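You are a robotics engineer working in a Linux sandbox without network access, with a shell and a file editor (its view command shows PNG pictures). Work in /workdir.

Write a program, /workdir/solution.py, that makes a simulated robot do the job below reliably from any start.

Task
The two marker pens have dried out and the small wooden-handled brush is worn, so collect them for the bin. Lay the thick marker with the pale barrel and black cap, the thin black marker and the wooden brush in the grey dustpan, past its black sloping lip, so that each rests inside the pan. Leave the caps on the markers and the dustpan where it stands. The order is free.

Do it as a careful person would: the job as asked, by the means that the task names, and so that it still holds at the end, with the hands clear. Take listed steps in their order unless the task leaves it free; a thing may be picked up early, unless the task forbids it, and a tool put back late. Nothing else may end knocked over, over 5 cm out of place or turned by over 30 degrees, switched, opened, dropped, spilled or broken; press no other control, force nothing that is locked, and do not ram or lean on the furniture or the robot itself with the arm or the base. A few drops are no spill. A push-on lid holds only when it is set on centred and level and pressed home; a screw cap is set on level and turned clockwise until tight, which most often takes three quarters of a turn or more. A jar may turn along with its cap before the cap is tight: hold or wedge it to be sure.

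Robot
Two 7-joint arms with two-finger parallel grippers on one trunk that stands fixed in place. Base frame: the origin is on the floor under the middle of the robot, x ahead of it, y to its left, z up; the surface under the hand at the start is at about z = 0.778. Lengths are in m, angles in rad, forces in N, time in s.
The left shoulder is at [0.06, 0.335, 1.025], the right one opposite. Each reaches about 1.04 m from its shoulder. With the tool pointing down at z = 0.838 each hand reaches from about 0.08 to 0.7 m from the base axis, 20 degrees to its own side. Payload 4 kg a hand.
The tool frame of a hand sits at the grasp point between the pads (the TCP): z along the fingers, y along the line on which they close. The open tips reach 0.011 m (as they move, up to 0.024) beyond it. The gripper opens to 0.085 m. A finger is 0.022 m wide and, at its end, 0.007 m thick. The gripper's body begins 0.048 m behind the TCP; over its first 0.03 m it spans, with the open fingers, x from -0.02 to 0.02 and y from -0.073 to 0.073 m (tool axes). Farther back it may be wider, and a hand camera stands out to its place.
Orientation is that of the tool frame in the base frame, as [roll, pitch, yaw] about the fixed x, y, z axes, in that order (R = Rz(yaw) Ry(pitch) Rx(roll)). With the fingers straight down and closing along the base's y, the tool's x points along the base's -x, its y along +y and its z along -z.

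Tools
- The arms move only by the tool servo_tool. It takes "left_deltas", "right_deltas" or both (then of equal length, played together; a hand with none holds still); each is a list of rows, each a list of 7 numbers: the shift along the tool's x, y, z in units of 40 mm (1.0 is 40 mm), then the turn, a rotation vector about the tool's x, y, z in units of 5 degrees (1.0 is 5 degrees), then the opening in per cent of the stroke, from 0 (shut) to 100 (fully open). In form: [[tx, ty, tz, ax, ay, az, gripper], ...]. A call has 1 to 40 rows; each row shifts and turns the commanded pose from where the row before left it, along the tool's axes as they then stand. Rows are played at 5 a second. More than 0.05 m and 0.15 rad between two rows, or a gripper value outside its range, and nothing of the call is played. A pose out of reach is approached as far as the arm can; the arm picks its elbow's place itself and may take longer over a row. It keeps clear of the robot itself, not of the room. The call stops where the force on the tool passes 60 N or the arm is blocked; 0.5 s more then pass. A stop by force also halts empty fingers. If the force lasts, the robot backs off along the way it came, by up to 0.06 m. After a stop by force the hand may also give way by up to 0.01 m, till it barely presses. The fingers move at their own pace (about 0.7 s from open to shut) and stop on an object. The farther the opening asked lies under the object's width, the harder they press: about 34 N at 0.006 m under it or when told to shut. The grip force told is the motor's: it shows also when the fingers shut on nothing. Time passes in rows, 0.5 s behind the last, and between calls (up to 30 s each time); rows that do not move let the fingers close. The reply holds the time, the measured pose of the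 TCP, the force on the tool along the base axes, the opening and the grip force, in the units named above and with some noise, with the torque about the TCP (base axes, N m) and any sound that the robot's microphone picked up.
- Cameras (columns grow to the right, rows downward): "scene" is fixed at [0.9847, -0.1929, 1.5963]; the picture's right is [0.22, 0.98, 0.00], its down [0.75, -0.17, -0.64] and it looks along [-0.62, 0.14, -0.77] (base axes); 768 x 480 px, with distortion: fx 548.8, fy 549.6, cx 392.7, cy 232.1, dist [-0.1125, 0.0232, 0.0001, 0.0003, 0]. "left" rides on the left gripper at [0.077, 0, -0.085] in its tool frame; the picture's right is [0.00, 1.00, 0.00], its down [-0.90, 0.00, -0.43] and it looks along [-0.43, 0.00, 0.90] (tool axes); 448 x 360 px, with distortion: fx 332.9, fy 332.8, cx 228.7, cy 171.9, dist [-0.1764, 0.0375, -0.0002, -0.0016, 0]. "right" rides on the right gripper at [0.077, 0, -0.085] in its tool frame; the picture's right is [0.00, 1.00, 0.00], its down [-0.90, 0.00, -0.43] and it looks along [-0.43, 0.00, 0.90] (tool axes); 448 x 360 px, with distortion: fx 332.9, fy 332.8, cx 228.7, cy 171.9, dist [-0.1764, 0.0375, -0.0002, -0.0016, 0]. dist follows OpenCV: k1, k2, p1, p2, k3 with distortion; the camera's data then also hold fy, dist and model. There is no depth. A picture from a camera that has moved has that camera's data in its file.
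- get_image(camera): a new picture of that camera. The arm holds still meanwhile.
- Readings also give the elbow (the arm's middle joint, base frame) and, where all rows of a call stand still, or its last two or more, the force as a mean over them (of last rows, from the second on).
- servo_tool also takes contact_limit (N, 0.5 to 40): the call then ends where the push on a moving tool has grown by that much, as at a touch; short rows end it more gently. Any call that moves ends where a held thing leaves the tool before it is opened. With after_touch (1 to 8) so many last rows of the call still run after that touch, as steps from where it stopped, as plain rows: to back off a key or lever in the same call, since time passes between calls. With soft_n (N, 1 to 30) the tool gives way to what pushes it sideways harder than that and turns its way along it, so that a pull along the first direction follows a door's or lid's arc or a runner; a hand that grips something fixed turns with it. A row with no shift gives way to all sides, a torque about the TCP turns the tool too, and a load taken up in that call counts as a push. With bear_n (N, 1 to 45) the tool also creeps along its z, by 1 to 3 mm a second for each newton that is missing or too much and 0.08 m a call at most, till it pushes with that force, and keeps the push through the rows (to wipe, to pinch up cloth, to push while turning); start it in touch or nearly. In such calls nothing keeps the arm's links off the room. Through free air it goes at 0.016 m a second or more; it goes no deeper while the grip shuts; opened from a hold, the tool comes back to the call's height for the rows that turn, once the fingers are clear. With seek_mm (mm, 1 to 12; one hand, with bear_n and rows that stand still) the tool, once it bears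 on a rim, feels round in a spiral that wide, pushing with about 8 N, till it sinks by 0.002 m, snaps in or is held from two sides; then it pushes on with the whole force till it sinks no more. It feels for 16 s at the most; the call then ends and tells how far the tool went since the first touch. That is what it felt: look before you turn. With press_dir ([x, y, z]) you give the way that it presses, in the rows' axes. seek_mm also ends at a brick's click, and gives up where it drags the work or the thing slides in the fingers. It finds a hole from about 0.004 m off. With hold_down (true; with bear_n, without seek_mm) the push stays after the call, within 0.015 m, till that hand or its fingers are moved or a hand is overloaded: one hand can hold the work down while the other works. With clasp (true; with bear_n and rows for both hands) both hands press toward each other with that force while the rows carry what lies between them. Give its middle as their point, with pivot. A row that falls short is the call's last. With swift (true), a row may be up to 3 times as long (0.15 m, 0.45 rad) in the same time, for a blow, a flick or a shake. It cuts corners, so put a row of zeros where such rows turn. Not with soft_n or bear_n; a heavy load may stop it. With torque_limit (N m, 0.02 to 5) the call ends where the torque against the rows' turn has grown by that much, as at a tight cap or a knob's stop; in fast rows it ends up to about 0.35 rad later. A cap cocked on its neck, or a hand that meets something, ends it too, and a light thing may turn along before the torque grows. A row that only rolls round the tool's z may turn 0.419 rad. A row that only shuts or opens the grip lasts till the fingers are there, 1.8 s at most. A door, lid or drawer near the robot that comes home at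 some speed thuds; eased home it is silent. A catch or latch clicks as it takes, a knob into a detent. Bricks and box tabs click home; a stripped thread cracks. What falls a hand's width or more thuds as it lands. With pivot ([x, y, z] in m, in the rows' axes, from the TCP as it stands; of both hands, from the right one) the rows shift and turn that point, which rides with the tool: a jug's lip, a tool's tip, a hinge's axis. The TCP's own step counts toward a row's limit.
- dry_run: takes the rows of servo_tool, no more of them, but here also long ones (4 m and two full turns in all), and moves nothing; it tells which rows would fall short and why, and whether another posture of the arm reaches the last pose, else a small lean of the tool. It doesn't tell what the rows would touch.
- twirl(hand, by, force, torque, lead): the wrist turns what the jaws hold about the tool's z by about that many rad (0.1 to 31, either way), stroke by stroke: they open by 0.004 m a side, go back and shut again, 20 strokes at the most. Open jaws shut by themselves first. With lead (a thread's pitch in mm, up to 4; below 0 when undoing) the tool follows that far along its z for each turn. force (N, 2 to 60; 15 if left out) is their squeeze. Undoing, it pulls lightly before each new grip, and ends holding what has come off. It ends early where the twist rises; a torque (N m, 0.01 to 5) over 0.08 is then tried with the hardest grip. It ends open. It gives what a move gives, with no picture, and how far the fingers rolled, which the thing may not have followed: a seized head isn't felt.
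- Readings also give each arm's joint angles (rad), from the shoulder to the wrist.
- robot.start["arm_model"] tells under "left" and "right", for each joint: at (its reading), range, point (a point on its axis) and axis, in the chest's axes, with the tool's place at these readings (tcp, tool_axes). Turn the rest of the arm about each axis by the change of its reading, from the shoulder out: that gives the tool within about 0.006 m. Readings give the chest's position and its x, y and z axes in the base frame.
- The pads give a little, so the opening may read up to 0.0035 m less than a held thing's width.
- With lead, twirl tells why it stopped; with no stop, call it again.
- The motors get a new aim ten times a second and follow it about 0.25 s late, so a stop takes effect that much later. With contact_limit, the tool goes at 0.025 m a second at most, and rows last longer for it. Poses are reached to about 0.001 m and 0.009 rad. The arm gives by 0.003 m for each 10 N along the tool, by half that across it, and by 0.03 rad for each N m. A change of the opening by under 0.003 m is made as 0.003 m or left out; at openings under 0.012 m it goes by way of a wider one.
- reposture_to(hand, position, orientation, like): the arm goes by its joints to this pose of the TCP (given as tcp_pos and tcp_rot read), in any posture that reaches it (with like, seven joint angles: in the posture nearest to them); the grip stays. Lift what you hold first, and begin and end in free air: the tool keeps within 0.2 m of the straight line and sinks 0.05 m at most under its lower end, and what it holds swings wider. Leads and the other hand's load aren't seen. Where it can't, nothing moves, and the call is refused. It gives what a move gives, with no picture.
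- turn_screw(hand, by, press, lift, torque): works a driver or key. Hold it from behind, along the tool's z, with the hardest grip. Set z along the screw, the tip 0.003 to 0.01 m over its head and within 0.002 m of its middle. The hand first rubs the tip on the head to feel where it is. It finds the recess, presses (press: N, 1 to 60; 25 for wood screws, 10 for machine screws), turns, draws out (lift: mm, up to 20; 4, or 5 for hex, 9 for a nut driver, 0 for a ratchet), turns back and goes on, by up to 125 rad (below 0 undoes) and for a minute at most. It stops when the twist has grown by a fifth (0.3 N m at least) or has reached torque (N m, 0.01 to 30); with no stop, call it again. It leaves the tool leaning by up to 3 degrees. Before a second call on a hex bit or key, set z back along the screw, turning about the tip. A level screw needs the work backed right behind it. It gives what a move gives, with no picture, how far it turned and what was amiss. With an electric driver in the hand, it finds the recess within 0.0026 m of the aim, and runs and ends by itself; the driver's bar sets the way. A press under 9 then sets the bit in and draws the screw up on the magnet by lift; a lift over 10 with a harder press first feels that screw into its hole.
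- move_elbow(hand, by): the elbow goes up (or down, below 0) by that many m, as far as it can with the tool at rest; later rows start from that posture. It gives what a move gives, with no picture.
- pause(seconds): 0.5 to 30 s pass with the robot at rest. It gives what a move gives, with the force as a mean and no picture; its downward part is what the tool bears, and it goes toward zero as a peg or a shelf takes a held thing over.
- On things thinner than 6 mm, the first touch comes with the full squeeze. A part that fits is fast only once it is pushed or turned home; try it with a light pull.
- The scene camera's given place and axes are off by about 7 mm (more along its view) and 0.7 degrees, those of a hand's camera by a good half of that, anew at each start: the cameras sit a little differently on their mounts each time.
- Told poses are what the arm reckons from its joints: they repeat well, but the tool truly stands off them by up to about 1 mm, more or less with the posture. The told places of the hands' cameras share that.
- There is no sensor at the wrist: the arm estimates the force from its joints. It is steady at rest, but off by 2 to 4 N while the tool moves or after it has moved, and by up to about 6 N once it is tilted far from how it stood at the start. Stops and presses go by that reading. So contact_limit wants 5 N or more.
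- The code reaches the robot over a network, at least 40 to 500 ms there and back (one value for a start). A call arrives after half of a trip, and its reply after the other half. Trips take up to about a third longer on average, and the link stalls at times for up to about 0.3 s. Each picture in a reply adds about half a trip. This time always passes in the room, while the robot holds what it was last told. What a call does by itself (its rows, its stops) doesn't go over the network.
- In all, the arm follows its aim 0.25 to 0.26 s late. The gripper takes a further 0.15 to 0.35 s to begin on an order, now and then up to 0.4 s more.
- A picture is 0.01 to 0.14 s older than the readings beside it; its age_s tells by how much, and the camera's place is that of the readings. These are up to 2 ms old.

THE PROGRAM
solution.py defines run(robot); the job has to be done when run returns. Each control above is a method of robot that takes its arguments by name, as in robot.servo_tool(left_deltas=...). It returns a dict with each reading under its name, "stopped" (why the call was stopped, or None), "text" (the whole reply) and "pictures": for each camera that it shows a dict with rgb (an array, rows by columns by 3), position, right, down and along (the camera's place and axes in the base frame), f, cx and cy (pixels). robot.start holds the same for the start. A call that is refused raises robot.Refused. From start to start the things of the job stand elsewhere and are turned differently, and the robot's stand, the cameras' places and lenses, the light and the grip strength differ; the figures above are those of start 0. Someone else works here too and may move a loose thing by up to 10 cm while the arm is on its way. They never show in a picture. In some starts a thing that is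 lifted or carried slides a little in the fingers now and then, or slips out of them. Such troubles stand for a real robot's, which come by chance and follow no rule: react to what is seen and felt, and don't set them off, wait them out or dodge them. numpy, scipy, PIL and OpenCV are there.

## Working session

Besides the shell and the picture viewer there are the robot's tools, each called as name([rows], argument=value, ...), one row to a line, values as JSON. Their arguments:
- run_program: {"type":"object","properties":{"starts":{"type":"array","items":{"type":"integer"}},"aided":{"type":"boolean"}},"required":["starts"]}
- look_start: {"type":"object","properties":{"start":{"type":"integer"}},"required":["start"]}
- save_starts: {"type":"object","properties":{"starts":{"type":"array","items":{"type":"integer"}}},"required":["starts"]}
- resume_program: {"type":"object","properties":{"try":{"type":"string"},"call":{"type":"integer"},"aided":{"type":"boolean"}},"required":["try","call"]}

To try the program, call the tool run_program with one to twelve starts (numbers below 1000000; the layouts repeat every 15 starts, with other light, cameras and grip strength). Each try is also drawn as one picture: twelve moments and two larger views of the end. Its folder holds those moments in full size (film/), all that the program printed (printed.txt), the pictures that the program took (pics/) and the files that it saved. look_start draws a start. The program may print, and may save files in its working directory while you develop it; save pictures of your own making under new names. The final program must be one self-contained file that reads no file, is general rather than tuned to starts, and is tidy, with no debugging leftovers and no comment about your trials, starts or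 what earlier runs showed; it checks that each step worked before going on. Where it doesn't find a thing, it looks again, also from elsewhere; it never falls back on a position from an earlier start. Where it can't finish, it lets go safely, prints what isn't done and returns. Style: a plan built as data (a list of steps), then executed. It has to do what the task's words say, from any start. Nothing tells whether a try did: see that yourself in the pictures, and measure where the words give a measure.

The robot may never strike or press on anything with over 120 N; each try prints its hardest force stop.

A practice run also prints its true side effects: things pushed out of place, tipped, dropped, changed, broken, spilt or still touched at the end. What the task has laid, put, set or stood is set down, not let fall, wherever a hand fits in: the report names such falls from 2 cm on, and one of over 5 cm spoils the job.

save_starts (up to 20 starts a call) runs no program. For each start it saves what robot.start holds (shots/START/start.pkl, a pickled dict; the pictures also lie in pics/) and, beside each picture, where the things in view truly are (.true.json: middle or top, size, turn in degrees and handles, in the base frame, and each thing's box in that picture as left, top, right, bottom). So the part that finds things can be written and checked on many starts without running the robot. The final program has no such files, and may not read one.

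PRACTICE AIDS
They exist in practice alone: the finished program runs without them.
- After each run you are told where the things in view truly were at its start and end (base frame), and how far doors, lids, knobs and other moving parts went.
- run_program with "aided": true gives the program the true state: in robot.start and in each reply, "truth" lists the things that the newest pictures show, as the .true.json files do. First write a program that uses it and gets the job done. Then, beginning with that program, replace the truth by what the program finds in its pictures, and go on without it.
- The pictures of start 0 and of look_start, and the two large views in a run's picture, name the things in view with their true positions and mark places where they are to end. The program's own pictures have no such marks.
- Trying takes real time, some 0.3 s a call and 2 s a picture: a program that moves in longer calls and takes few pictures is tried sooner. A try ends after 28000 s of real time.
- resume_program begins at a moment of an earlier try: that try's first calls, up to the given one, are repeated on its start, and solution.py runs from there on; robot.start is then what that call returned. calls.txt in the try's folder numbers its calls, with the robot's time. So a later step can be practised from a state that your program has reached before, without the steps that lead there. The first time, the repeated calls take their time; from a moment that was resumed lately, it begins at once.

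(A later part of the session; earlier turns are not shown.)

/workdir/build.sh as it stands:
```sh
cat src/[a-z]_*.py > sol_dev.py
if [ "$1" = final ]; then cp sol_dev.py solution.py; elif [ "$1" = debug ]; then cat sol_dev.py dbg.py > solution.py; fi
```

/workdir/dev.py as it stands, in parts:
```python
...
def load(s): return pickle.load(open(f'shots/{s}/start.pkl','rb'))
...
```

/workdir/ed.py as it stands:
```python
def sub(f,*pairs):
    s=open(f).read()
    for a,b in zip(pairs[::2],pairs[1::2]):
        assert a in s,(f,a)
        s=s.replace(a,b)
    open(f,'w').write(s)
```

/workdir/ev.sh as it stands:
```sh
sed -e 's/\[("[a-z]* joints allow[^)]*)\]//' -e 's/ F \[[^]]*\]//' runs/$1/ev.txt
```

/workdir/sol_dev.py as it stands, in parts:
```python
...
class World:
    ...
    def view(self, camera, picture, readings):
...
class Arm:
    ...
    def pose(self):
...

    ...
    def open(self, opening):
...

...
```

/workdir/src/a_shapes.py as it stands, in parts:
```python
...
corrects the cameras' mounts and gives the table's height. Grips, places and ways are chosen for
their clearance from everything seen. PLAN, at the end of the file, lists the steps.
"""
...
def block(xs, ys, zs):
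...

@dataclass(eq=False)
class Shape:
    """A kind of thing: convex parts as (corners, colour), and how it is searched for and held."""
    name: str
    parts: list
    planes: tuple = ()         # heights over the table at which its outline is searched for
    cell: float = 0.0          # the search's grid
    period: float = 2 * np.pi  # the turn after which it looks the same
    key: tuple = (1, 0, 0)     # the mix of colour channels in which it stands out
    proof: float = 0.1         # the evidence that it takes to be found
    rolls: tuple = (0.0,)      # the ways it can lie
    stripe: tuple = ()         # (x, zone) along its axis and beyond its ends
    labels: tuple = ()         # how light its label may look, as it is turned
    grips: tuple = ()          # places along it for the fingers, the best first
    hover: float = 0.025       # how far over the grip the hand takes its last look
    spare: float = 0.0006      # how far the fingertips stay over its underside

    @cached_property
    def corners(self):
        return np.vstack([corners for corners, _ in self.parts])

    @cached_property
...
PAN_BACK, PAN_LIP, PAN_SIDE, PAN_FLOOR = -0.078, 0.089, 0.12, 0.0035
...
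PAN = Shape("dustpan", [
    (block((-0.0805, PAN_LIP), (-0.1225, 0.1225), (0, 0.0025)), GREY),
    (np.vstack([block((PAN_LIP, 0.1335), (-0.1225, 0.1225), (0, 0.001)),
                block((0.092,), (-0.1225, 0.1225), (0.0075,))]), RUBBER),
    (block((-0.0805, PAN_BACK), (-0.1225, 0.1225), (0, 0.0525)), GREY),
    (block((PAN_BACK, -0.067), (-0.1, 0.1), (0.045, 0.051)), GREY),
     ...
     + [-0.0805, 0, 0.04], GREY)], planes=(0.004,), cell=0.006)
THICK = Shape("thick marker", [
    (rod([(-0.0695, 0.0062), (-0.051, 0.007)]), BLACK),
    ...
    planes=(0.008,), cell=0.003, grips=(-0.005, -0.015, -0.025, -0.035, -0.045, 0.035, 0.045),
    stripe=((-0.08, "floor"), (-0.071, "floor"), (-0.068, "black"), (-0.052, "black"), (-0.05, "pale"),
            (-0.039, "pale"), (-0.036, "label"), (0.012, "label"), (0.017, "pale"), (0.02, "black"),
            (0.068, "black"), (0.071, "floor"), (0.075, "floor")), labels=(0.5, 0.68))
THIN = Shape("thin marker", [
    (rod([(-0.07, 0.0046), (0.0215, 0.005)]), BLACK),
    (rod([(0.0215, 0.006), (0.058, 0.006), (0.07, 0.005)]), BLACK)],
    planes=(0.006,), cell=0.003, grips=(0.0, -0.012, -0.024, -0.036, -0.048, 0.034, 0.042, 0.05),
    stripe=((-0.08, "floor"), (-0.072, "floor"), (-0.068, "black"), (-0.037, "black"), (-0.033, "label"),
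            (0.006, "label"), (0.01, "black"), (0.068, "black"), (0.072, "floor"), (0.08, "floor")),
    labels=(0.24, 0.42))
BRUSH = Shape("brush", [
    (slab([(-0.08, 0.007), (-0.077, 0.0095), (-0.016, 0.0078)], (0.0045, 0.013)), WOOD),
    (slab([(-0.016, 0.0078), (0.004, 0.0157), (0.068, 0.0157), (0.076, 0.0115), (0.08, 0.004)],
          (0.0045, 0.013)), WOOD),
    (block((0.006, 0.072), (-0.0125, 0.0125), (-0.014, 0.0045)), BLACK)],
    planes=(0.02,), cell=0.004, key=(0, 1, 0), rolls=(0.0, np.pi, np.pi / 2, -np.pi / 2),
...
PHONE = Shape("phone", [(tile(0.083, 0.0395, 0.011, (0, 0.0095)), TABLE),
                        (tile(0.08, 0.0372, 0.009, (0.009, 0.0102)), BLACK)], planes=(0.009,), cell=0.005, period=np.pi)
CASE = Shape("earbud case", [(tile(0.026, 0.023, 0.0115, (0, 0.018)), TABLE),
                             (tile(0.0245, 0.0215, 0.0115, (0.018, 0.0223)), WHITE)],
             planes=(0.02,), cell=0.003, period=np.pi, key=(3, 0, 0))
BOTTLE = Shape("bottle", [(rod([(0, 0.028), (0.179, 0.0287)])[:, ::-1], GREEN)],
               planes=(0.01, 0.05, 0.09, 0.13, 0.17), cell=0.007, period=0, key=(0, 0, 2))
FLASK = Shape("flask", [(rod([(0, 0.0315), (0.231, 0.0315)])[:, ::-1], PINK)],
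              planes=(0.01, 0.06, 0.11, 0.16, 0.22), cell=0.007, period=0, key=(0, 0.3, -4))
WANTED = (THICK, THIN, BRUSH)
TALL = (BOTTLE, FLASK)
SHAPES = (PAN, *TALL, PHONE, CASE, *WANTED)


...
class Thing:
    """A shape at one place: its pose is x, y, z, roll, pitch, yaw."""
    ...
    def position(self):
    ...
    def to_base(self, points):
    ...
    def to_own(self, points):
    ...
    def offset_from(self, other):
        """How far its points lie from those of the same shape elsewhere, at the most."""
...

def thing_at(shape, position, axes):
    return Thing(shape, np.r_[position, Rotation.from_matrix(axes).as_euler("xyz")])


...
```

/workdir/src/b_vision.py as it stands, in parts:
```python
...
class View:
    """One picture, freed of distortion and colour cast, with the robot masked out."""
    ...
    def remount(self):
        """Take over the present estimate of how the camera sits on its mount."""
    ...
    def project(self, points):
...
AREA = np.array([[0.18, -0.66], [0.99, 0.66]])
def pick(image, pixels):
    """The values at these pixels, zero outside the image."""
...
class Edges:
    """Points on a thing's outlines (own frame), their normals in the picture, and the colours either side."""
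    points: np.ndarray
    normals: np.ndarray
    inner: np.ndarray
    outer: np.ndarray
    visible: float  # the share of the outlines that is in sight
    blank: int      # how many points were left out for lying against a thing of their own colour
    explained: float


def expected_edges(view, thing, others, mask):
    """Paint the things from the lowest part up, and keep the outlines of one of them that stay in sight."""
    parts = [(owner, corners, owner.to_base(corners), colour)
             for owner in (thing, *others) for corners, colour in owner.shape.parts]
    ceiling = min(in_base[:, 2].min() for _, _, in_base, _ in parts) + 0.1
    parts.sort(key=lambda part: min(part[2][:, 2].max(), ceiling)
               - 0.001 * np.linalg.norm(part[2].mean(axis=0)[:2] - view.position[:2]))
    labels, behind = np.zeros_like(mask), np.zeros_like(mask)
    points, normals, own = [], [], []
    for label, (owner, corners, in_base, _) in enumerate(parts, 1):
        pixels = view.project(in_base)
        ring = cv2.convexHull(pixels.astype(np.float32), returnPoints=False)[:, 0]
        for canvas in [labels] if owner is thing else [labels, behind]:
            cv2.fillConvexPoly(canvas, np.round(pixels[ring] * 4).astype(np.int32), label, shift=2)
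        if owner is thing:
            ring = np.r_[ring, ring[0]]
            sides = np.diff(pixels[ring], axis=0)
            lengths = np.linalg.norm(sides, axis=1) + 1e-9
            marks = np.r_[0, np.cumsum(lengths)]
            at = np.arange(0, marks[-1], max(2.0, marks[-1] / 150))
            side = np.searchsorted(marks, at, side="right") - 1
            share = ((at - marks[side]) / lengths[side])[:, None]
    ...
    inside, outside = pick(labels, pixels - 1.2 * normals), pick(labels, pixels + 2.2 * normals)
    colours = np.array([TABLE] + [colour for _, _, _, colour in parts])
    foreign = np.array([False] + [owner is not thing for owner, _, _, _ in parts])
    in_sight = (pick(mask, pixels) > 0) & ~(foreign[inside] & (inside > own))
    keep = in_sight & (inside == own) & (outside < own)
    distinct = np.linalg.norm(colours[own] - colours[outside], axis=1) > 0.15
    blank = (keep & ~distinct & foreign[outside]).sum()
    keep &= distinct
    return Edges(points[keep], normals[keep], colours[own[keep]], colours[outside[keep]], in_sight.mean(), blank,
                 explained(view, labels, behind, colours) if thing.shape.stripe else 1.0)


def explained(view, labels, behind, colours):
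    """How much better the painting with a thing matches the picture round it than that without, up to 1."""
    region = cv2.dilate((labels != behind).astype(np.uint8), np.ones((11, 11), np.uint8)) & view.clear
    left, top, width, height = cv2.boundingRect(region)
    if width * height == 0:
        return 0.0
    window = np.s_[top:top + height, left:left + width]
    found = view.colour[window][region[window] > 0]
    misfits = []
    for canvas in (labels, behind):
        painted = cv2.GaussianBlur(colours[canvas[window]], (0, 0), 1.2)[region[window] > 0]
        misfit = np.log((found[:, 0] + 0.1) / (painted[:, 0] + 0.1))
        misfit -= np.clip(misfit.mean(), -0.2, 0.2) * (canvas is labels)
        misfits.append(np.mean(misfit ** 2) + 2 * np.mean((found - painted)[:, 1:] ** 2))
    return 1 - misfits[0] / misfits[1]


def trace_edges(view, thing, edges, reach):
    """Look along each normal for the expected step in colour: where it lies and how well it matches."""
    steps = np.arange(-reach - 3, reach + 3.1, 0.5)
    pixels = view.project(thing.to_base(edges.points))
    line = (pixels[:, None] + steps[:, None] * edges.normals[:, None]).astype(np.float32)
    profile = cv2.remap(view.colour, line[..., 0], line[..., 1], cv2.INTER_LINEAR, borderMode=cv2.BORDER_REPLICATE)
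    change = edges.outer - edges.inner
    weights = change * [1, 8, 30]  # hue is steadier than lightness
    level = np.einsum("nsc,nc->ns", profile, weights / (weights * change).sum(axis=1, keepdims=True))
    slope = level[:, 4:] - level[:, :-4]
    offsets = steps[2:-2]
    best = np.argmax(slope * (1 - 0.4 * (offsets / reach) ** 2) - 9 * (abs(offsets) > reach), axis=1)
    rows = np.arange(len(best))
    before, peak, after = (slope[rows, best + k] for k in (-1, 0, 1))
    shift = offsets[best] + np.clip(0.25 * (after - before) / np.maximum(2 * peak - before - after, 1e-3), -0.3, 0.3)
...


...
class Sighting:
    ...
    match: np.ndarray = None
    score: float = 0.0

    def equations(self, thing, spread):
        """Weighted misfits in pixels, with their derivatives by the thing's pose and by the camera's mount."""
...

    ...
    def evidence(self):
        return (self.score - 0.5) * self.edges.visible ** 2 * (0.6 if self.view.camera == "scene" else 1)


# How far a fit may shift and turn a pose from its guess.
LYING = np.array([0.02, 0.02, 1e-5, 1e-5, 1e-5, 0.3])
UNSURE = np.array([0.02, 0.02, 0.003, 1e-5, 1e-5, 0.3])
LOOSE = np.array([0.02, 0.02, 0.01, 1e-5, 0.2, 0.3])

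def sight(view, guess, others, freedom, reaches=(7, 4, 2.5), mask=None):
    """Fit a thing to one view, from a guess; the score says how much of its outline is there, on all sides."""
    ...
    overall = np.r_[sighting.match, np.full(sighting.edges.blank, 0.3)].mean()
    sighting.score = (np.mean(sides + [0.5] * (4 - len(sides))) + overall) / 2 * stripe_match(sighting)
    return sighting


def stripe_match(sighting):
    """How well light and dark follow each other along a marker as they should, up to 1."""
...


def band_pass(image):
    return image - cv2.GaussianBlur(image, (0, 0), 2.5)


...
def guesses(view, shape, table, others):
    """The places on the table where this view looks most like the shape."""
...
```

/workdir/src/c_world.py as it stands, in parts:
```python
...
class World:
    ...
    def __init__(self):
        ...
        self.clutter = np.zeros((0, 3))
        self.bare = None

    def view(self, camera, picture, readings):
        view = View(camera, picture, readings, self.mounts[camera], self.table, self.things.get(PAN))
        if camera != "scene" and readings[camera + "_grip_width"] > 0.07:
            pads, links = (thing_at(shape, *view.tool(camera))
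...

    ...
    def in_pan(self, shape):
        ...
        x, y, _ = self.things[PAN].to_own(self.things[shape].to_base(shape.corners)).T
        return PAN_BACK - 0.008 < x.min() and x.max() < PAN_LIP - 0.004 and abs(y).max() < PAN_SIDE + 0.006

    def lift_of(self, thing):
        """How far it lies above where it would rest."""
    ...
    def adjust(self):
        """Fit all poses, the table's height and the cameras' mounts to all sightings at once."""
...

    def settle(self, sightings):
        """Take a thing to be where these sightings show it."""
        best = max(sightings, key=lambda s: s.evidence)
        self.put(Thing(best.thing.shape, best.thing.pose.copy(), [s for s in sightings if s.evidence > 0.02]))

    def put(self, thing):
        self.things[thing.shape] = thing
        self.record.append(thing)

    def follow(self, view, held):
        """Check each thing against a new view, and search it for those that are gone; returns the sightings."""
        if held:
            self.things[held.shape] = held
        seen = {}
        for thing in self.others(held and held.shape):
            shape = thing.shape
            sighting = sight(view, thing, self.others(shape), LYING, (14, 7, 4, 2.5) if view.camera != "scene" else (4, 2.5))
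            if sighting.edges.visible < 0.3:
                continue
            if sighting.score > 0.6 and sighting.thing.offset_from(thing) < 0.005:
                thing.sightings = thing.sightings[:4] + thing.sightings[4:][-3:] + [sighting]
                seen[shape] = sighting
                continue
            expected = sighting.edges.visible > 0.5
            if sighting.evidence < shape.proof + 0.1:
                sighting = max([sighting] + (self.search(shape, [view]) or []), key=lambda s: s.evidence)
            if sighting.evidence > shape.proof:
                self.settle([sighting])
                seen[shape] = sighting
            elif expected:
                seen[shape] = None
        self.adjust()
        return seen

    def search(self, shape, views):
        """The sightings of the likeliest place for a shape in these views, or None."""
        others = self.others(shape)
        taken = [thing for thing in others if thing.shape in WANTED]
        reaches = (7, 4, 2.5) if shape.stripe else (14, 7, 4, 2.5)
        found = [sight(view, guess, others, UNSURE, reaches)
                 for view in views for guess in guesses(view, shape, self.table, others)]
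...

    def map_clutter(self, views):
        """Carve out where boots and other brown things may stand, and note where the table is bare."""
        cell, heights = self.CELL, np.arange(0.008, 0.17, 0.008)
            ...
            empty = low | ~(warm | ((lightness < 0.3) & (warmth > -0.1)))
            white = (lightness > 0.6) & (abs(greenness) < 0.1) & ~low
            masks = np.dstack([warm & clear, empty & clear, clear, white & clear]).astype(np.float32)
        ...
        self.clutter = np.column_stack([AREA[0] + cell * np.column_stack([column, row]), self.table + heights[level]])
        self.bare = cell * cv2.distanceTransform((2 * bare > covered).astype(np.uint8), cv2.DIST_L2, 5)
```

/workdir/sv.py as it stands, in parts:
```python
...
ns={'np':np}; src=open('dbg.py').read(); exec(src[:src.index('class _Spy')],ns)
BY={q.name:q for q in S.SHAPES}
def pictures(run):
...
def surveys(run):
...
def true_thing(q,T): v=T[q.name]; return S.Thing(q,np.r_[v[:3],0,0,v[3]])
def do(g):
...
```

View /workdir/v/a.png

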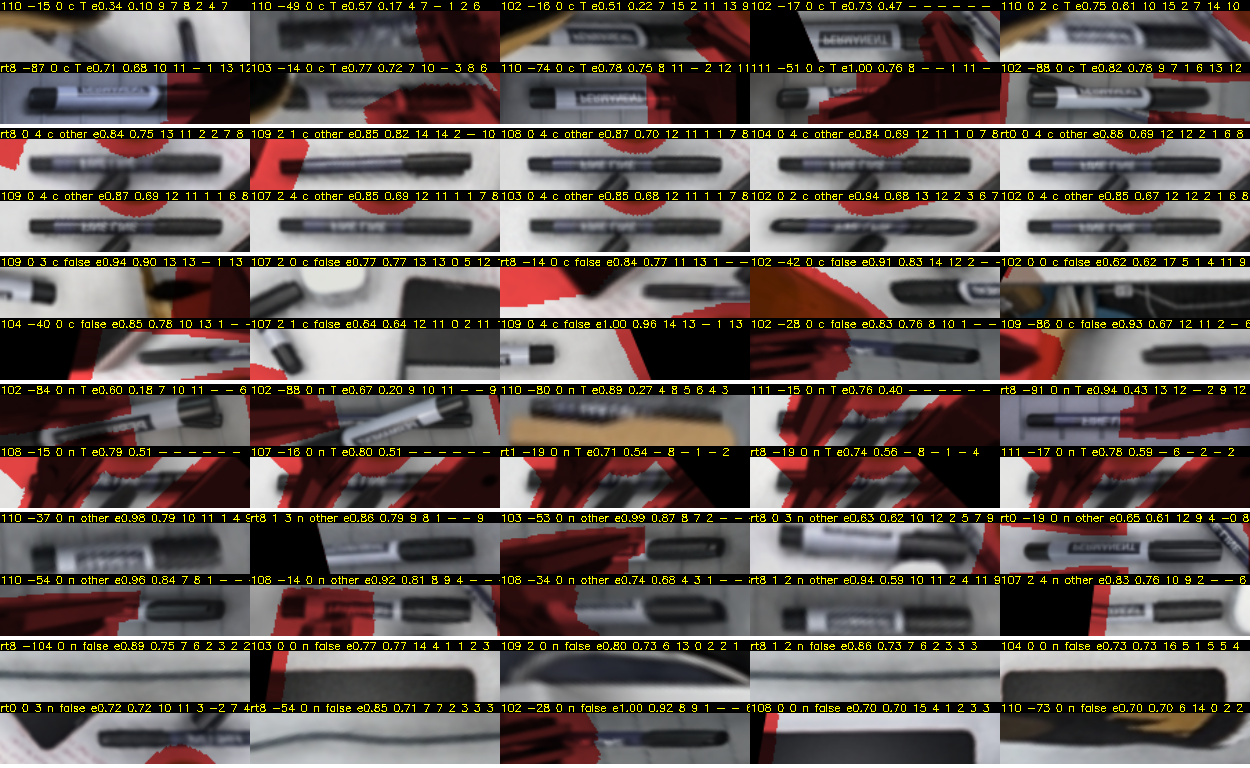

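```bash
cd /workdir && python3 - <<'E'
from dev import *
np.set_printoptions(precision=2,suppress=True,linewidth=200)
for s in range(20):
    d=load(s); print(s,*[np.array(d[h+k]) for h in ('left','right') for k in ('_tcp_pos','_joint angles')])
print([j['range'] for j in d['arm_model']['left']['joints']] if 'joints' in d['arm_model']['left'] else d['arm_model']['left'])
E
sh ev.sh 009_start103 | awk '/LIFT brush/,/CONFIRM brush/' | cut -c1-150; sh ev.sh 009_start107 | head -30 | cut -c1-170
```

```text
0 [0.44 0.15 1.06] [ 0.07  0.31 -0.53  1.5   0.16  1.37  2.53] [ 0.5  -0.22  1.03] [-0.3   0.5  -0.89  1.45  0.39  1.38  2.55]
1 [0.5  0.21 1.02] [-0.19  0.46 -0.7   1.45  0.3   1.33  2.62] [ 0.42 -0.18  1.08] [-0.32  0.31 -0.95  1.51  0.26  1.45  2.5 ]
2 [0.47 0.27 1.08] [-0.66  0.61 -1.45  1.42  0.61  1.62  2.41] [ 0.43 -0.16  1.12] [-0.07  0.29 -0.69  1.35  0.18  1.57  2.54]
3 [0.43 0.15 1.12] [ 0.06  0.29 -0.54  1.33  0.15  1.57  2.56] [ 0.43 -0.17  1.07] [-0.11  0.29 -0.7   1.5   0.19  1.42  2.54]
4 [0.43 0.16 1.1 ] [-0.01  0.27 -0.57  1.43  0.14  1.49  2.58] [ 0.44 -0.15  1.12] [-0.05  0.33 -0.74  1.32  0.22  1.58  2.48]
5 [0.47 0.27 1.06] [-0.47  0.39 -0.89  1.5   0.3   1.41  2.7 ] [ 0.44 -0.13  1.11] [ 0.11  0.33 -0.55  1.29  0.17  1.56  2.5 ]
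6 [0.48 0.26 1.07] [-0.58  0.5  -1.19  1.44  0.46  1.52  2.55] [ 0.45 -0.11  1.04] [ 0.11  0.4  -0.6   1.46  0.22  1.35  2.42]
7 [0.43 0.17 1.07] [-0.07  0.28 -0.64  1.51  0.17  1.41  2.56] [ 0.51 -0.19  1.03] [-0.22  0.55 -0.87  1.39  0.41  1.4   2.49]
8 [0.47 0.27 1.07] [-0.11  0.28 -0.34  1.47  0.09  1.41  2.9 ] [ 0.45 -0.07  1.05] [ 0.37  0.41 -0.32  1.34  0.13  1.4   2.45]
9 [0.38 0.26 1.13] [-0.09  0.04 -0.32  1.57  0.01  1.54  2.92] [ 0.44 -0.13  1.08] [ 0.01  0.35 -0.68  1.4   0.22  1.46  2.46]
10 [0.47 0.27 1.06] [-0.25  0.31 -0.55  1.5   0.17  1.37  2.83] [ 0.45 -0.1   1.05] [ 0.18  0.39 -0.52  1.4   0.19  1.4   2.44]
11 [0.44 0.13 1.09] [ 0.06  0.35 -0.62  1.37  0.2   1.49  2.47] [ 0.48 -0.26  1.04] [-0.45  0.41 -0.89  1.51  0.32  1.37  2.67]
12 [0.53 0.13 1.03] [ 0.06  0.58 -0.64  1.25  0.34  1.42  2.48] [ 0.4  -0.22  1.09] [-0.61  0.28 -1.19  1.56  0.26  1.48  2.55]
13 [0.53 0.33 1.01] [ 0.64  0.58  1.09  1.45 -0.52  1.42 -2.68] [ 0.43 -0.17  1.12] [-0.1   0.26 -0.67  1.39  0.16  1.55  2.58]
14 [0.49 0.23 1.04] [-0.03  0.36 -0.36  1.46  0.13  1.35  2.8 ] [ 0.45 -0.11  1.11] [ 0.18  0.35 -0.51  1.28  0.17  1.55  2.48]
15 [0.45 0.11 1.1 ] [ 0.22  0.34 -0.43  1.32  0.14  1.51  2.51] [ 0.47 -0.28  1.09] [-0.68  0.55 -1.38  1.43  0.54  1.59  2.49]
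16 [0.49 0.24 1.03] [-0.53  0.67 -1.35  1.48  0.65  1.51  2.33] [ 0.51 -0.19  1.04] [-0.21  0.55 -0.88  1.36  0.42  1.43  2.48]
17 [0.49 0.23 1.06] [-0.47  0.64 -1.31  1.38  0.61  1.58  2.37] [ 0.45 -0.11  1.04] [ 0.14  0.38 -0.55  1.46  0.2   1.35  2.44]
18 [0.42 0.18 1.08] [-0.38  0.35 -1.07  1.51  0.31  1.46  2.44] [ 0.5  -0.2   1.04] [-0.25  0.52 -0.89  1.38  0.4   1.43  2.52]
19 [0.41 0.22 1.11] [-0.66  0.45 -1.49  1.49  0.45  1.61  2.34] [ 0.43 -0.17  1.11] [-0.02  0.27 -0.6   1.38  0.15  1.54  2.58]
{'at': [-0.66113, 0.44541, -1.48981, 1.49051, 0.44436, 1.6078, 2.33944], 'range': [[-3.05433, 3.05433], [-2.19911, 2.19911], [-3.05433, 3.05433], [0.03491, 2.53073], [-3.05433, 3.05433], [-2.04204, 2.04204], [-3.05433, 3.05433]], 'point': [[0.06, 0.33, -0.1284], [0.0567, 0.3342, 0.0], [0.1243, 0.3949, 0.1899], [0.1917, 0.4466, 0.3824], [0.3323, 0.293, 0.393], [0.4057, 0.2168, 0.397], [0.4057, 0.2166, 0.2296]], 'axis': [[0.0, 0.0, -1.0], [-0.614, 0.7893, 0.0], [0.34, 0.2645, 0.9024], [0.6603, 0.6161, -0.4294], [0.6947, -0.7183, 0.0377], [0.7188, 0.6952, 0.0002], [0.0006, -0.0004, -1.0]], 'slides': [False, False, False, False, False, False, False], 'tcp': [0.4058, 0.2166, 0.0875], 'tool_axes': [[-1.0, 0.0, -0.0006], [0.0, 1.0, -0.0004], [0.0006, -0.0004, -1.0]]}
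 141.8 LIFT brush call 67
 143.8      servo l 7 [0.4576, 0.0947, 0.8321] g 0.0314 41.6 q [0.3, 0.6, -0.5, 1.9, 0.7, 0.6, -1.2]  
 143.8       held [-16.   0.  12.] pitch 0 height 46
 143.8 CARRY brush call 68
 147.8      servo l 16 [0.4177, -0.1744, 0.8358] g 0.0318 42.1 q [0.8, 0.9, -0.4, 1.3, 0.6, 1.0, -1.4]  
 147.8       held [-20.   0.  27.] pitch 10 height 34
 147.8    look scene #69 dustp 0.92/0.8/e0.4 bottl 0.91/1.0/e3.2 flask 0.80/1.0/e3.0 phone 1.00/1.0/e1.4 earbu 1.00/1.0/e0.3 thick 0.68/1.0/e2.2 thin 
 147.8    look left #70 thick 0.82/0.6/e3.5 thin  0.68/0.5/e0.7 cpu 0.1
 147.8 SET_DOWN brush call 71
 152.3      servo l 27 [0.4168, -0.1744, 0.8191] g 0.0318 41.9 q [0.8, 0.9, -0.4, 1.3, 0.6, 1.0, -1.4] stopped in row 16 (left hand): the force on the
 152.3       held [-19.   0.  28.] pitch 10 height 17
 154.0      servo l 4 [0.4168, -0.1744, 0.8191] g 0.0389 0.2 q [0.8, 0.9, -0.4, 1.3, 0.6, 1.0, -1.4]  
 154.0    MOVED brush [ 0.404 -0.174  0.788 -0.035  0.175] [ 0.407 -0.175  0.789 -0.017  0.   ]
 156.3      servo l 8 [0.4164, -0.174, 0.8838] g 0.0389 0.0 q [0.8, 0.8, -0.5, 1.2, 0.6, 1.1, -1.3]  
 156.3 CONFIRM brush call 74
   0.0 FREE_HAND call 1
   2.1      servo l 7 [0.4698, 0.2998, 1.1602] g 0.0852 0.0 q [2.3, -0.5, 1.5, 1.3, 0.6, 1.8, 2.1]  
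   2.1 SURVEY call 2
   3.4      servo l 3 [0.4699, 0.2998, 1.16] g 0.0852 0.0 q [2.3, -0.5, 1.5, 1.3, 0.6, 1.8, 2.1]  
   5.8      servo r 7 [0.3997, -0.2199, 1.1404] g 0.0852 0.1 q [-0.4, 0.4, -1.0, 1.3, 0.2, 1.8, 2.4]  
   9.3      servo l 12 [0.44, 0.1199, 1.1208] g 0.0852 0.1 q [2.9, -0.7, 1.7, 1.2, 0.6, 1.9, 2.0]  
  13.8      servo l 16 [0.59, 0.1302, 1.0895] g 0.0852 0.0 q [3.1, -0.9, 1.6, 0.8, 1.0, 1.9, 0.9]  
  13.8   found dustp/e3.0 bottl/e0.9 flask/e0.8 phone/e0.7 earbu/e0.3 thick/e1.5 thin /e2.3 brush/e1.3 table 0.7757 0.778
  13.8 REACH thick marker call 11
  26.3      servo r 23 [0.2708, -0.6011, 1.1515] g 0.0852 0.1 q [-1.3, 0.1, -0.4, 1.4, 0.0, 1.6, 2.1]  
  28.5      servo l 4 [0.5899, 0.1302, 1.0896] g 0.0252 0.1 q [3.1, -0.9, 1.6, 0.8, 1.0, 1.9, 0.9]  
  29.4      servo l 15 [0.5913, 0.1302, 1.0901] g 0.0252 0.1 q [3.1, -0.9, 1.6, 0.8, 1.0, 1.9, 0.9]  [('left hand out of reach, approached as far as the arm can', 'row 1 
  32.1      servo l 10 [0.6554, 0.1148, 0.8502] g 0.0252 0.0 q [3.0, -1.2, 1.8, 1.0, 1.2, 1.5, 0.6]  
  32.1    look scene #15 dustp 0.68/1.0/e1.9 bottl 0.76/0.8/e1.1 flask 0.80/0.8/e2.2 brush 1.00/0.7/e1.5 cpu 0.4
  32.1    look left #16 earbu 0.88/0.3/e2.2 thick 0.79/1.0/e3.2 thin  0.62/0.4/e3.4 cpu 0.1
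  32.1   move left places_in_pan along -0.005 w 0.0133 [0. 0. 0.] clear [6.0, 24.0]
  32.1 GRIP thick marker call 17
  34.5      servo l 4 [0.6537, 0.1158, 0.8248] g 0.0252 0.1 q [3.0, -1.3, 1.8, 1.1, 1.2, 1.5, 0.6]  
  34.5    look left #18 thick 0.79/1.0/e3.2 cpu 0.1
  35.9      servo l 2 [0.6555, 0.1156, 0.824] g 0.0252 0.2 q [3.0, -1.3, 1.8, 1.1, 1.2, 1.5, 0.6]  
  40.2      servo l 21 [0.6552, 0.1154, 0.8025] g 0.0252 0.1 q [3.0, -1.3, 1.9, 1.1, 1.2, 1.5, 0.6] stopped in row 18 (left hand): the force on the tool changed by as muc
  41.2      servo l 2 [0.6551, 0.115, 0.8035] g 0.0252 0.0 q [3.0, -1.3, 1.9, 1.1, 1.2, 1.5, 0.6]  
  43.1      servo l 4 [0.6551, 0.115, 0.8036] g 0.0144 37.5 q [3.0, -1.3, 1.9, 1.1, 1.2, 1.5, 0.6]  
  43.1       held [-4.  0. 18.] pitch -1 height 8
  43.1   table (np.float64(0.7787403947346287), 0.0007)
  43.1 LIFT thick marker call 23
  45.1      servo l 7 [0.655, 0.1155, 0.8356] g 0.014 37.9 q [3.0, -1.3, 1.8, 1.0, 1.2, 1.5, 0.6]  
  45.1       held [-4. -0. 19.] pitch -2 height 39
  45.1 CARRY thick marker call 24
  47.3      servo l 13 [0.5684, 0.0551, 0.8363] g 0.014 37.8 q [3.1, -1.3, 1.7, 1.3, 1.3, 1.5, 0.7]  [('left hand out of reach, approached as far as the arm can', 'row 7 
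```

```bash
cd /workdir && cp -r src src_bak1 && python3 - <<'E'
from ed import sub
import re
sub('src/a_shapes.py',
'''their clearance from everything seen. PLAN, at the end of the file, lists the steps.''','''their clearance from everything seen. The plan's steps are listed at the end of the file.''',
'''    proof: float = 0.1         # the evidence that it takes to be found
''','',
'''    stripe: tuple = ()         # (x, zone) along its axis and beyond its ends
    labels: tuple = ()         # how light its label may look, as it is turned
''','''    zones: tuple = ()          # (points, least, most): how much lighter than its black they look, as a logarithm
''',
'''@dataclass(eq=False)
class Shape:''','''def strip(*spans, beside=0.0):
    """Points that cover these spans of x, on the axis or beside it."""
    return block(np.concatenate([np.arange(*span, 0.002) for span in spans]), beside + np.linspace(-3e-3, 3e-3, 5), [0])


@dataclass(eq=False)
class Shape:''',
'''THICK = Shape("thick marker", [''','''TAIL, COLLAR, LABEL, CAP = (-0.066, -0.057), (-0.05, -0.037), (-0.03, 0.004), (0.026, 0.062)
MARKER_ZONES = ((strip(TAIL), -1, 0.8), (strip(CAP), -1, 0.5), (strip((-0.083, -0.075), (0.076, 0.084)), 0.45, 2),
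                *[(strip((-0.065, 0.065), beside=y), 0.48, 2) for y in (-0.014, 0.014)])
THICK = Shape("thick marker", [''',
'''    stripe=((-0.08, "floor"), (-0.071, "floor"), (-0.068, "black"), (-0.052, "black"), (-0.05, "pale"),
            (-0.039, "pale"), (-0.036, "label"), (0.012, "label"), (0.017, "pale"), (0.02, "black"),
            (0.068, "black"), (0.071, "floor"), (0.075, "floor")), labels=(0.5, 0.68))''',
'''    zones=(*MARKER_ZONES, (strip(COLLAR), 0.92, 1.4), (strip(LABEL), 0.6, 1.2)))''',
'''    stripe=((-0.08, "floor"), (-0.072, "floor"), (-0.068, "black"), (-0.037, "black"), (-0.033, "label"),
            (0.006, "label"), (0.01, "black"), (0.068, "black"), (0.072, "floor"), (0.08, "floor")),
    labels=(0.24, 0.42))''','''    zones=(*MARKER_ZONES, (strip(COLLAR), 0.22, 0.78), (strip(LABEL), 0.25, 1.1)))''',
'''SHAPES = (PAN, *TALL, PHONE, CASE, *WANTED)
''','''LOOKALIKES = ((PAN,), (BOTTLE,), (FLASK,), (PHONE,), (CASE,), (BRUSH,), (THICK, THIN))
''')
s=open('src/b_vision.py').read()
s=s[:s.index('def explained(')]+s[s.index('def trace_edges('):]
s=s[:s.index('def stripe_match(')]+'''def likeness(view, thing):
    """How well light and dark on and round a marker are as they should be, up to 1."""
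    def seen(points, channel, percentile):
        pixels = view.project(thing.to_base(points))
        clear = pick(view.clear, pixels) > 0
        if clear.mean() < 0.3:
            return np.nan
        return np.percentile(pick(view.colour[..., channel], pixels[clear]), percentile)

    black = max(seen(strip(TAIL, CAP), 0, 25), 0)
    warmth = seen(np.vstack([points for points, _, _ in thing.shape.zones]), 1, 70)
    faults = [3 * (black - 0.28), 3 * (0.08 - black), 3 * (warmth - 0.06)]
    for points, least, most in thing.shape.zones:
        contrast = np.log((max(seen(points, 0, 65), 0) + 0.1) / (black + 0.1))
        faults += [least - contrast, contrast - most]
    return max(0.3, 1 - 1.3 * sum(fault for fault in faults if fault > 0))


'''+s[s.index('def band_pass('):]
s=s.replace('shape.stripe','shape.zones')
open('src/b_vision.py','w').write(s)
sub('src/b_vision.py',
'''    explained: float
''','',
'labels, behind = np.zeros_like(mask), np.zeros_like(mask)','labels = np.zeros_like(mask)',
'''        for canvas in [labels] if owner is thing else [labels, behind]:
            cv2.fillConvexPoly(canvas, np''','''        cv2.fillConvexPoly(labels, np''',
''', blank,
                 explained(view, labels, behind, colours) if thing.shape.zones else 1.0)''',', blank)',
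'''    sighting.score = (np.mean(sides + [0.5] * (4 - len(sides))) + overall) / 2 * stripe_match(sighting)
''','''    sighting.score = (np.mean(sides + [0.5] * (4 - len(sides))) + overall) / 2
    sighting.likeness = likeness(view, thing) if thing.shape.zones else 1.0
''',
'''    score: float = 0.0
''','''    score: float = 0.0
    likeness: float = 0.0
''',
'''        return (self.score - 0.5) * self.edges.visible ** 2 * (0.6 if self.view.camera == "scene" else 1)''',
'''        weight = self.edges.visible ** 2 * (0.7 if self.view.camera == "scene" else 1)
        return weight * (self.score * self.likeness - 0.5)''')
E
grep -n "stripe\|proof\|SHAPES" src/*.py dbg.py
```

```text
src/c_world.py:118:            if sighting.evidence < shape.proof + 0.1:
src/c_world.py:120:            if sighting.evidence > shape.proof:
src/c_world.py:132:        reaches = (7, 4, 2.5) if shape.stripe else (14, 7, 4, 2.5)
src/c_world.py:135:        tried, best, most = [], None, shape.proof
src/c_world.py:161:        for shape in SHAPES:
```

```bash
cd /workdir && python3 - <<'E'
from ed import sub
s=open('src/c_world.py').read()
a=s.index('    def settle('); b=s.index('    def map_clutter(')
s=s[:a]+'''    def settle(self, sightings):
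        """Take a thing to be where these sightings show it."""
        best = max(sightings, key=lambda s: s.evidence)
        self.put(Thing(best.thing.shape, best.thing.pose.copy(), [s for s in sightings if s.evidence > 0.02]))

    def put(self, thing):
        self.things[thing.shape] = thing
        self.record.append(thing)

    def follow(self, view, held):
        """Check each thing against a new view, and search it for those that are gone.

        Returns the sighting of each shape that should be in sight, or None where it is not.
        """
        if held:
            self.things[held.shape] = held
        seen = {}
        for thing in self.others(held and held.shape):
            shape = thing.shape
            sighting = sight(view, thing, self.others(shape), LYING, NARROW if view.camera == "scene" else WIDE)
            if sighting.edges.visible < 0.3:
                continue
            if sighting.score > 0.6 and sighting.thing.offset_from(thing) < 0.005 + abs(self.lift_of(thing)) / 2:
                thing.sightings = thing.sightings[:4] + thing.sightings[4:][-3:] + [sighting]
                seen[shape] = sighting
                continue
            expected = sighting.edges.visible > 0.5
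            if sighting.evidence < PROOF:
                sighting = (self.search(shape, [view]) or [sighting])[0]
            if sighting.evidence > PROOF:
                self.settle([sighting])
                seen[shape] = sighting
            elif expected:
                seen[shape] = None
        self.adjust()
        return seen

    def search(self, shape, views):
        """The sightings of the likeliest place for a shape in these views; none if it is not there."""
        others = self.others(shape)
        taken = [thing for thing in others if thing.shape in WANTED]
        found = [sight(view, guess, others, UNSURE, WIDE[1:] if shape.zones else WIDE)
                 for view in views for guess in guesses(view, shape, self.table, others)]
        found = [s for s in found if s.evidence > 0.03 and not any(s.thing.lies_along(thing) for thing in taken)]
        tried, best = [], []
        for first in sorted(found, key=lambda s: -s.evidence):
            guess = first.thing
            if len(tried) == 4 or any(guess.offset_from(t) < 0.02 and abs(guess.pose[3] - t.pose[3]) < 1 for t in tried):
                continue
            tried.append(guess)
            near = [s for s in found if s.thing.offset_from(guess) < (0.06 if s.evidence > PROOF else 0.02)
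                    and abs(s.thing.pose[3] - guess.pose[3]) < 1]
            near += [sight(view, guess, others, UNSURE, WIDE) for view in views if view is not first.view]
            sightings = [max((s for s in near if s.view is view), key=lambda s: s.evidence) for view in views]
            if weight_of(sightings) > max(weight_of(best), PROOF):
                best = sightings
        return best

    def survey(self, views):
        """Find everything afresh in views that cover the table; of lookalikes, the surest one first."""
        self.adjust()
        self.things = {}
        for shapes in map(list, LOOKALIKES):
            while shapes:
                for view in views:
                    view.remount()
                sightings = max((self.search(shape, views) for shape in shapes), key=weight_of)
                if not sightings:
                    break
                shapes.remove(sightings[0].thing.shape)
                self.settle(sightings)
                self.adjust()
        for _ in range(2):
            for thing in self.things.values():
                if thing.shape in WANTED:
                    again = [sight(view, thing, self.others(thing.shape), LOOSE, WIDE[1:]) for view in views]
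                    thing.sightings = [s for s in again if s.evidence > 0.02] or thing.sightings
            self.adjust()
        self.map_clutter(views)

'''+s[b:]
open('src/c_world.py','w').write(s)
sub('src/c_world.py',
'        self.bare = None\n','        self.bare = self.inland = None\n',
'''        view = View(camera, picture, readings, self.mounts[camera], self.table, self.things.get(PAN))
''','''        """A new view; the open fingers in it tell how a hand's camera sits."""
        view = View(camera, picture, readings, self.mounts[camera], self.table, self.things.get(PAN))
''',
'''        return PAN_BACK - 0.008 < x.min() and x.max() < PAN_LIP - 0.004 and abs(y).max() < PAN_SIDE + 0.006
''','''        return PAN_BACK - 0.008 < x.min() and x.max() < PAN_LIP - 0.004 and abs(y).max() < PAN_SIDE + 0.004
''',
'''            white = (lightness > 0.6) & (abs(greenness) < 0.1) & ~low''','''            white = (lightness > 0.6) & (abs(warmth) < 0.15) & (abs(greenness) < 0.1) & ~low''',
'''        self.bare = cell * cv2.distanceTransform((2 * bare > covered).astype(np.uint8), cv2.DIST_L2, 5)
''','''        self.bare = cell * cv2.distanceTransform((2 * bare > covered).astype(np.uint8), cv2.DIST_L2, 5)
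        top = (self.bare > 0.02).astype(np.uint8)
        spots = [(thing.to_base(thing.shape.corners)[:, :2] - AREA[0]) / cell for thing in self.things.values()]
        spots = np.vstack([np.argwhere(top)[:, ::-1], *spots]).astype(np.int32)
        if len(spots):
            cv2.fillConvexPoly(top, cv2.convexHull(spots), 1)
        self.inland = cell * cv2.distanceTransform(cv2.dilate(top, np.ones((5, 5))), cv2.DIST_L2, 5)

    def hazard(self, position):
        """A cost for carrying something over this spot: near the table's edge, or over other things."""
        bare, inland = (pick(image, (position[:2] - AREA[0]) / self.CELL) for image in (self.bare, self.inland))
        return np.interp(inland, [0, 0.04, 0.09], [8, 3, 0]) + np.interp(bare, [0, 0.03], [1, 0])
''',
'''and note where the table is bare."""''','''and note where the table is bare and ends."""''')
sub('src/b_vision.py',
'''# How far a fit may shift and turn a pose from its guess.
''','''def weight_of(sightings):
    """The evidence of the two best views of a place, less something for each view that speaks against it."""
    evidence = np.sort([0.0] + [s.evidence for s in sightings])
    return np.maximum(evidence[-2:], 0).sum() + np.clip(evidence, -0.06, 0).sum()


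PROOF = 0.18                               # the evidence that it takes for a thing to be found
WIDE, NARROW = (14, 7, 4, 2.5), (4, 2.5)   # how many pixels away a fit looks for edges, round by round
# How far a fit may shift and turn a pose from its guess.
''',
'reaches=(7, 4, 2.5), mask=None','reaches, mask=None')
sub('src/a_shapes.py','''

def thing_at(''','''
    def lies_along(self, other):
        """Whether it would take up the same room as another long thing."""
        return (abs(other.to_own(self.to_base([[-0.03, 0, 0], [0.03, 0, 0]])))[:, :2] < [0.11, 0.006]).all()


def thing_at(''')
E
cat > t10.py <<'E'
from sv import *
from multiprocessing import Pool
def one(a):
    cv2.setNumThreads(1); run,k=a; t0=time.process_time(); W,V,T=do(list(surveys(run))[k]); o=[]
    for q in BY.values():
        t=W.things.get(q)
        if q.name not in T: continue
        if not t: o.append('MISS:'+q.name[:5]); continue
        e=1000*t.offset_from(true_thing(q,T)); v=T[q.name]
        if q in S.WANTED: o.append('%s e%.0f z%.0f/%.0f p%.0f/%.0f w%.2f |'%(q.name[:5],e,1000*(t.pose[2]-W.table),1000*(v[2]-T['dustpan'][2]),np.degrees(t.pose[4]),np.degrees(v[4]),S.weight_of(t.sightings)))
        elif e>6 or S.weight_of(t.sightings)<.35: o.append('%s e%.0f w%.2f'%(q.name[:5],e,S.weight_of(t.sightings)))
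    return '%s:%d %.0fs '%(run,k,time.process_time()-t0)+' '.join(o),np.hstack([W.inland,W.bare])
if __name__=='__main__':
    J=[(r[5:],k) for g in sys.argv[1:] for r in sorted(glob.glob('runs/'+g)) for k in range(min(3,len(list(surveys(r[5:])))))]
    R=Pool(2).map(one,J,1)
    for r in R: print(r[0])
    cv2.imwrite('v/a.png',np.vstack([np.hstack([np.clip(r[1]*2000,0,255) for r in R[i:i+10:2]]) for i in (0,10) if len(R)>=i+9] or [np.zeros((9,9))]))
E
sed -i 's/for q in S.SHAPES/for q in sum(S.LOOKALIKES,())/' sv.py lk.py; sh build.sh; time python3 t10.py '00[89]*'
```

```text
008_start0:0 9s flask e0 w0.30 brush e2 z14/14 p-0/0 w0.90 | thick e2 z8/7 p-0/-2 w0.88 | thin  e4 z6/5 p-0/-2 w0.98 |
008_start1:0 9s flask e1 w0.24 brush e2 z14/14 p0/0 w0.99 | thick e1 z8/8 p-0/-1 w0.68 | thin  e3 z6/5 p-0/-2 w0.93 |
008_start8:0 8s brush e1 z14/14 p-0/0 w0.97 | thick e1 z8/7 p-0/-2 w0.86 | thin  e3 z6/5 p-0/-2 w0.84 |
008_start8:1 8s brush e2 z14/14 p0/0 w0.96 | thick e2 z12/11 p0/-1 w0.79 | thin  e220 z9/9 p0/-1 w0.84 |
008_start8:2 8s brush e3 z18/18 p-0/0 w0.85 | thick e2 z12/11 p0/-1 w0.78 | thin  e3 z9/9 p-0/-1 w0.85 |
009_start102:0 8s flask e1 w0.23 brush e1 z13/14 p0/0 w0.92 | thick e1 z8/8 p-0/-1 w0.59 | thin  e2 z6/6 p-0/-1 w0.97 |
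009_start102:1 8s flask e1 w0.23 brush e2 z14/14 p0/0 w0.91 | thick e3 z8/8 p-0/-1 w0.71 | thin  e4 z9/9 p-0/-2 w0.81 |
009_start102:2 8s flask e1 w0.22 brush e1 z13/14 p0/0 w0.84 | thick e5 z17/21 p0/7 w0.75 | thin  e3 z9/9 p-0/-2 w0.32 |
009_start103:0 9s brush e1 z14/14 p0/0 w1.00 | thick e2 z8/8 p-0/-1 w0.95 | thin  e2 z6/6 p-0/-1 w0.96 |
009_start104:0 9s brush e2 z14/14 p-0/0 w0.83 | thick e2 z8/7 p-0/-1 w0.94 | thin  e2 z6/5 p-0/-1 w0.98 |
009_start104:1 8s brush e2 z15/14 p-0/0 w0.83 | thick e2 z12/11 p0/-1 w0.83 | thin  e221 z6/5 p0/-0 w0.73 |
009_start107:0 8s brush e1 z13/14 p-0/0 w1.00 | thick e2 z8/8 p-0/-1 w0.96 | thin  e3 z6/5 p-0/-2 w0.96 |
009_start107:1 9s brush e1 z13/14 p-0/0 w1.00 | thick e3 z8/8 p0/-1 w0.84 | thin  e2 z6/5 p-0/-2 w0.98 |
009_start107:2 9s brush e1 z13/14 p0/0 w1.00 | thick e3 z8/8 p0/-1 w0.83 | thin  e3 z6/5 p-0/-2 w0.99 |
009_start108:0 8s brush e1 z14/14 p0/0 w0.99 | thick e1 z8/7 p-0/-1 w0.98 | thin  e2 z6/5 p-0/-1 w0.98 |
009_start108:1 8s brush e1 z13/14 p0/0 w0.99 | thick e2 z12/11 p-0/-1 w0.84 | thin  e3 z6/8 p0/2 w0.55 |
009_start108:2 8s brush e1 z13/14 p0/0 w0.98 | thick e2 z12/11 p-0/-1 w0.83 | thin  e221 z6/8 p0/2 w0.29 |
009_start109:0 8s brush e2 z14/14 p-0/0 w0.85 | thick e1 z8/7 p-0/-2 w0.93 | thin  e3 z6/5 p-0/-2 w0.97 |
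009_start109:1 8s brush e1 z14/14 p-0/0 w0.85 | thick e3 z12/11 p-0/-1 w0.82 | thin  e2 z6/5 p-0/-2 w0.75 |
009_start109:2 8s brush e2 z14/14 p-0/0 w0.85 | thick e3 z12/11 p-0/-1 w0.81 | thin  e2 z6/5 p0/-0 w0.84 |
009_start110:0 8s brush e3 z14/14 p-0/0 w0.93 | thick e0 z8/8 p0/-1 w0.91 | thin  e4 z6/6 p-0/-1 w0.91 |
009_start111:0 8s brush e2 z14/14 p-0/0 w0.82 | thick e2 z8/8 p-0/-1 w0.93 | thin  e4 z6/6 p-0/-1 w0.95 |[ WARN:0@93.717] global loadsave.cpp:1063 imwrite_ Unsupported depth image for selected encoder is fallbacked to CV_8U.

real	1m33.923s
user	3m4.559s
sys	0m0.841s
```

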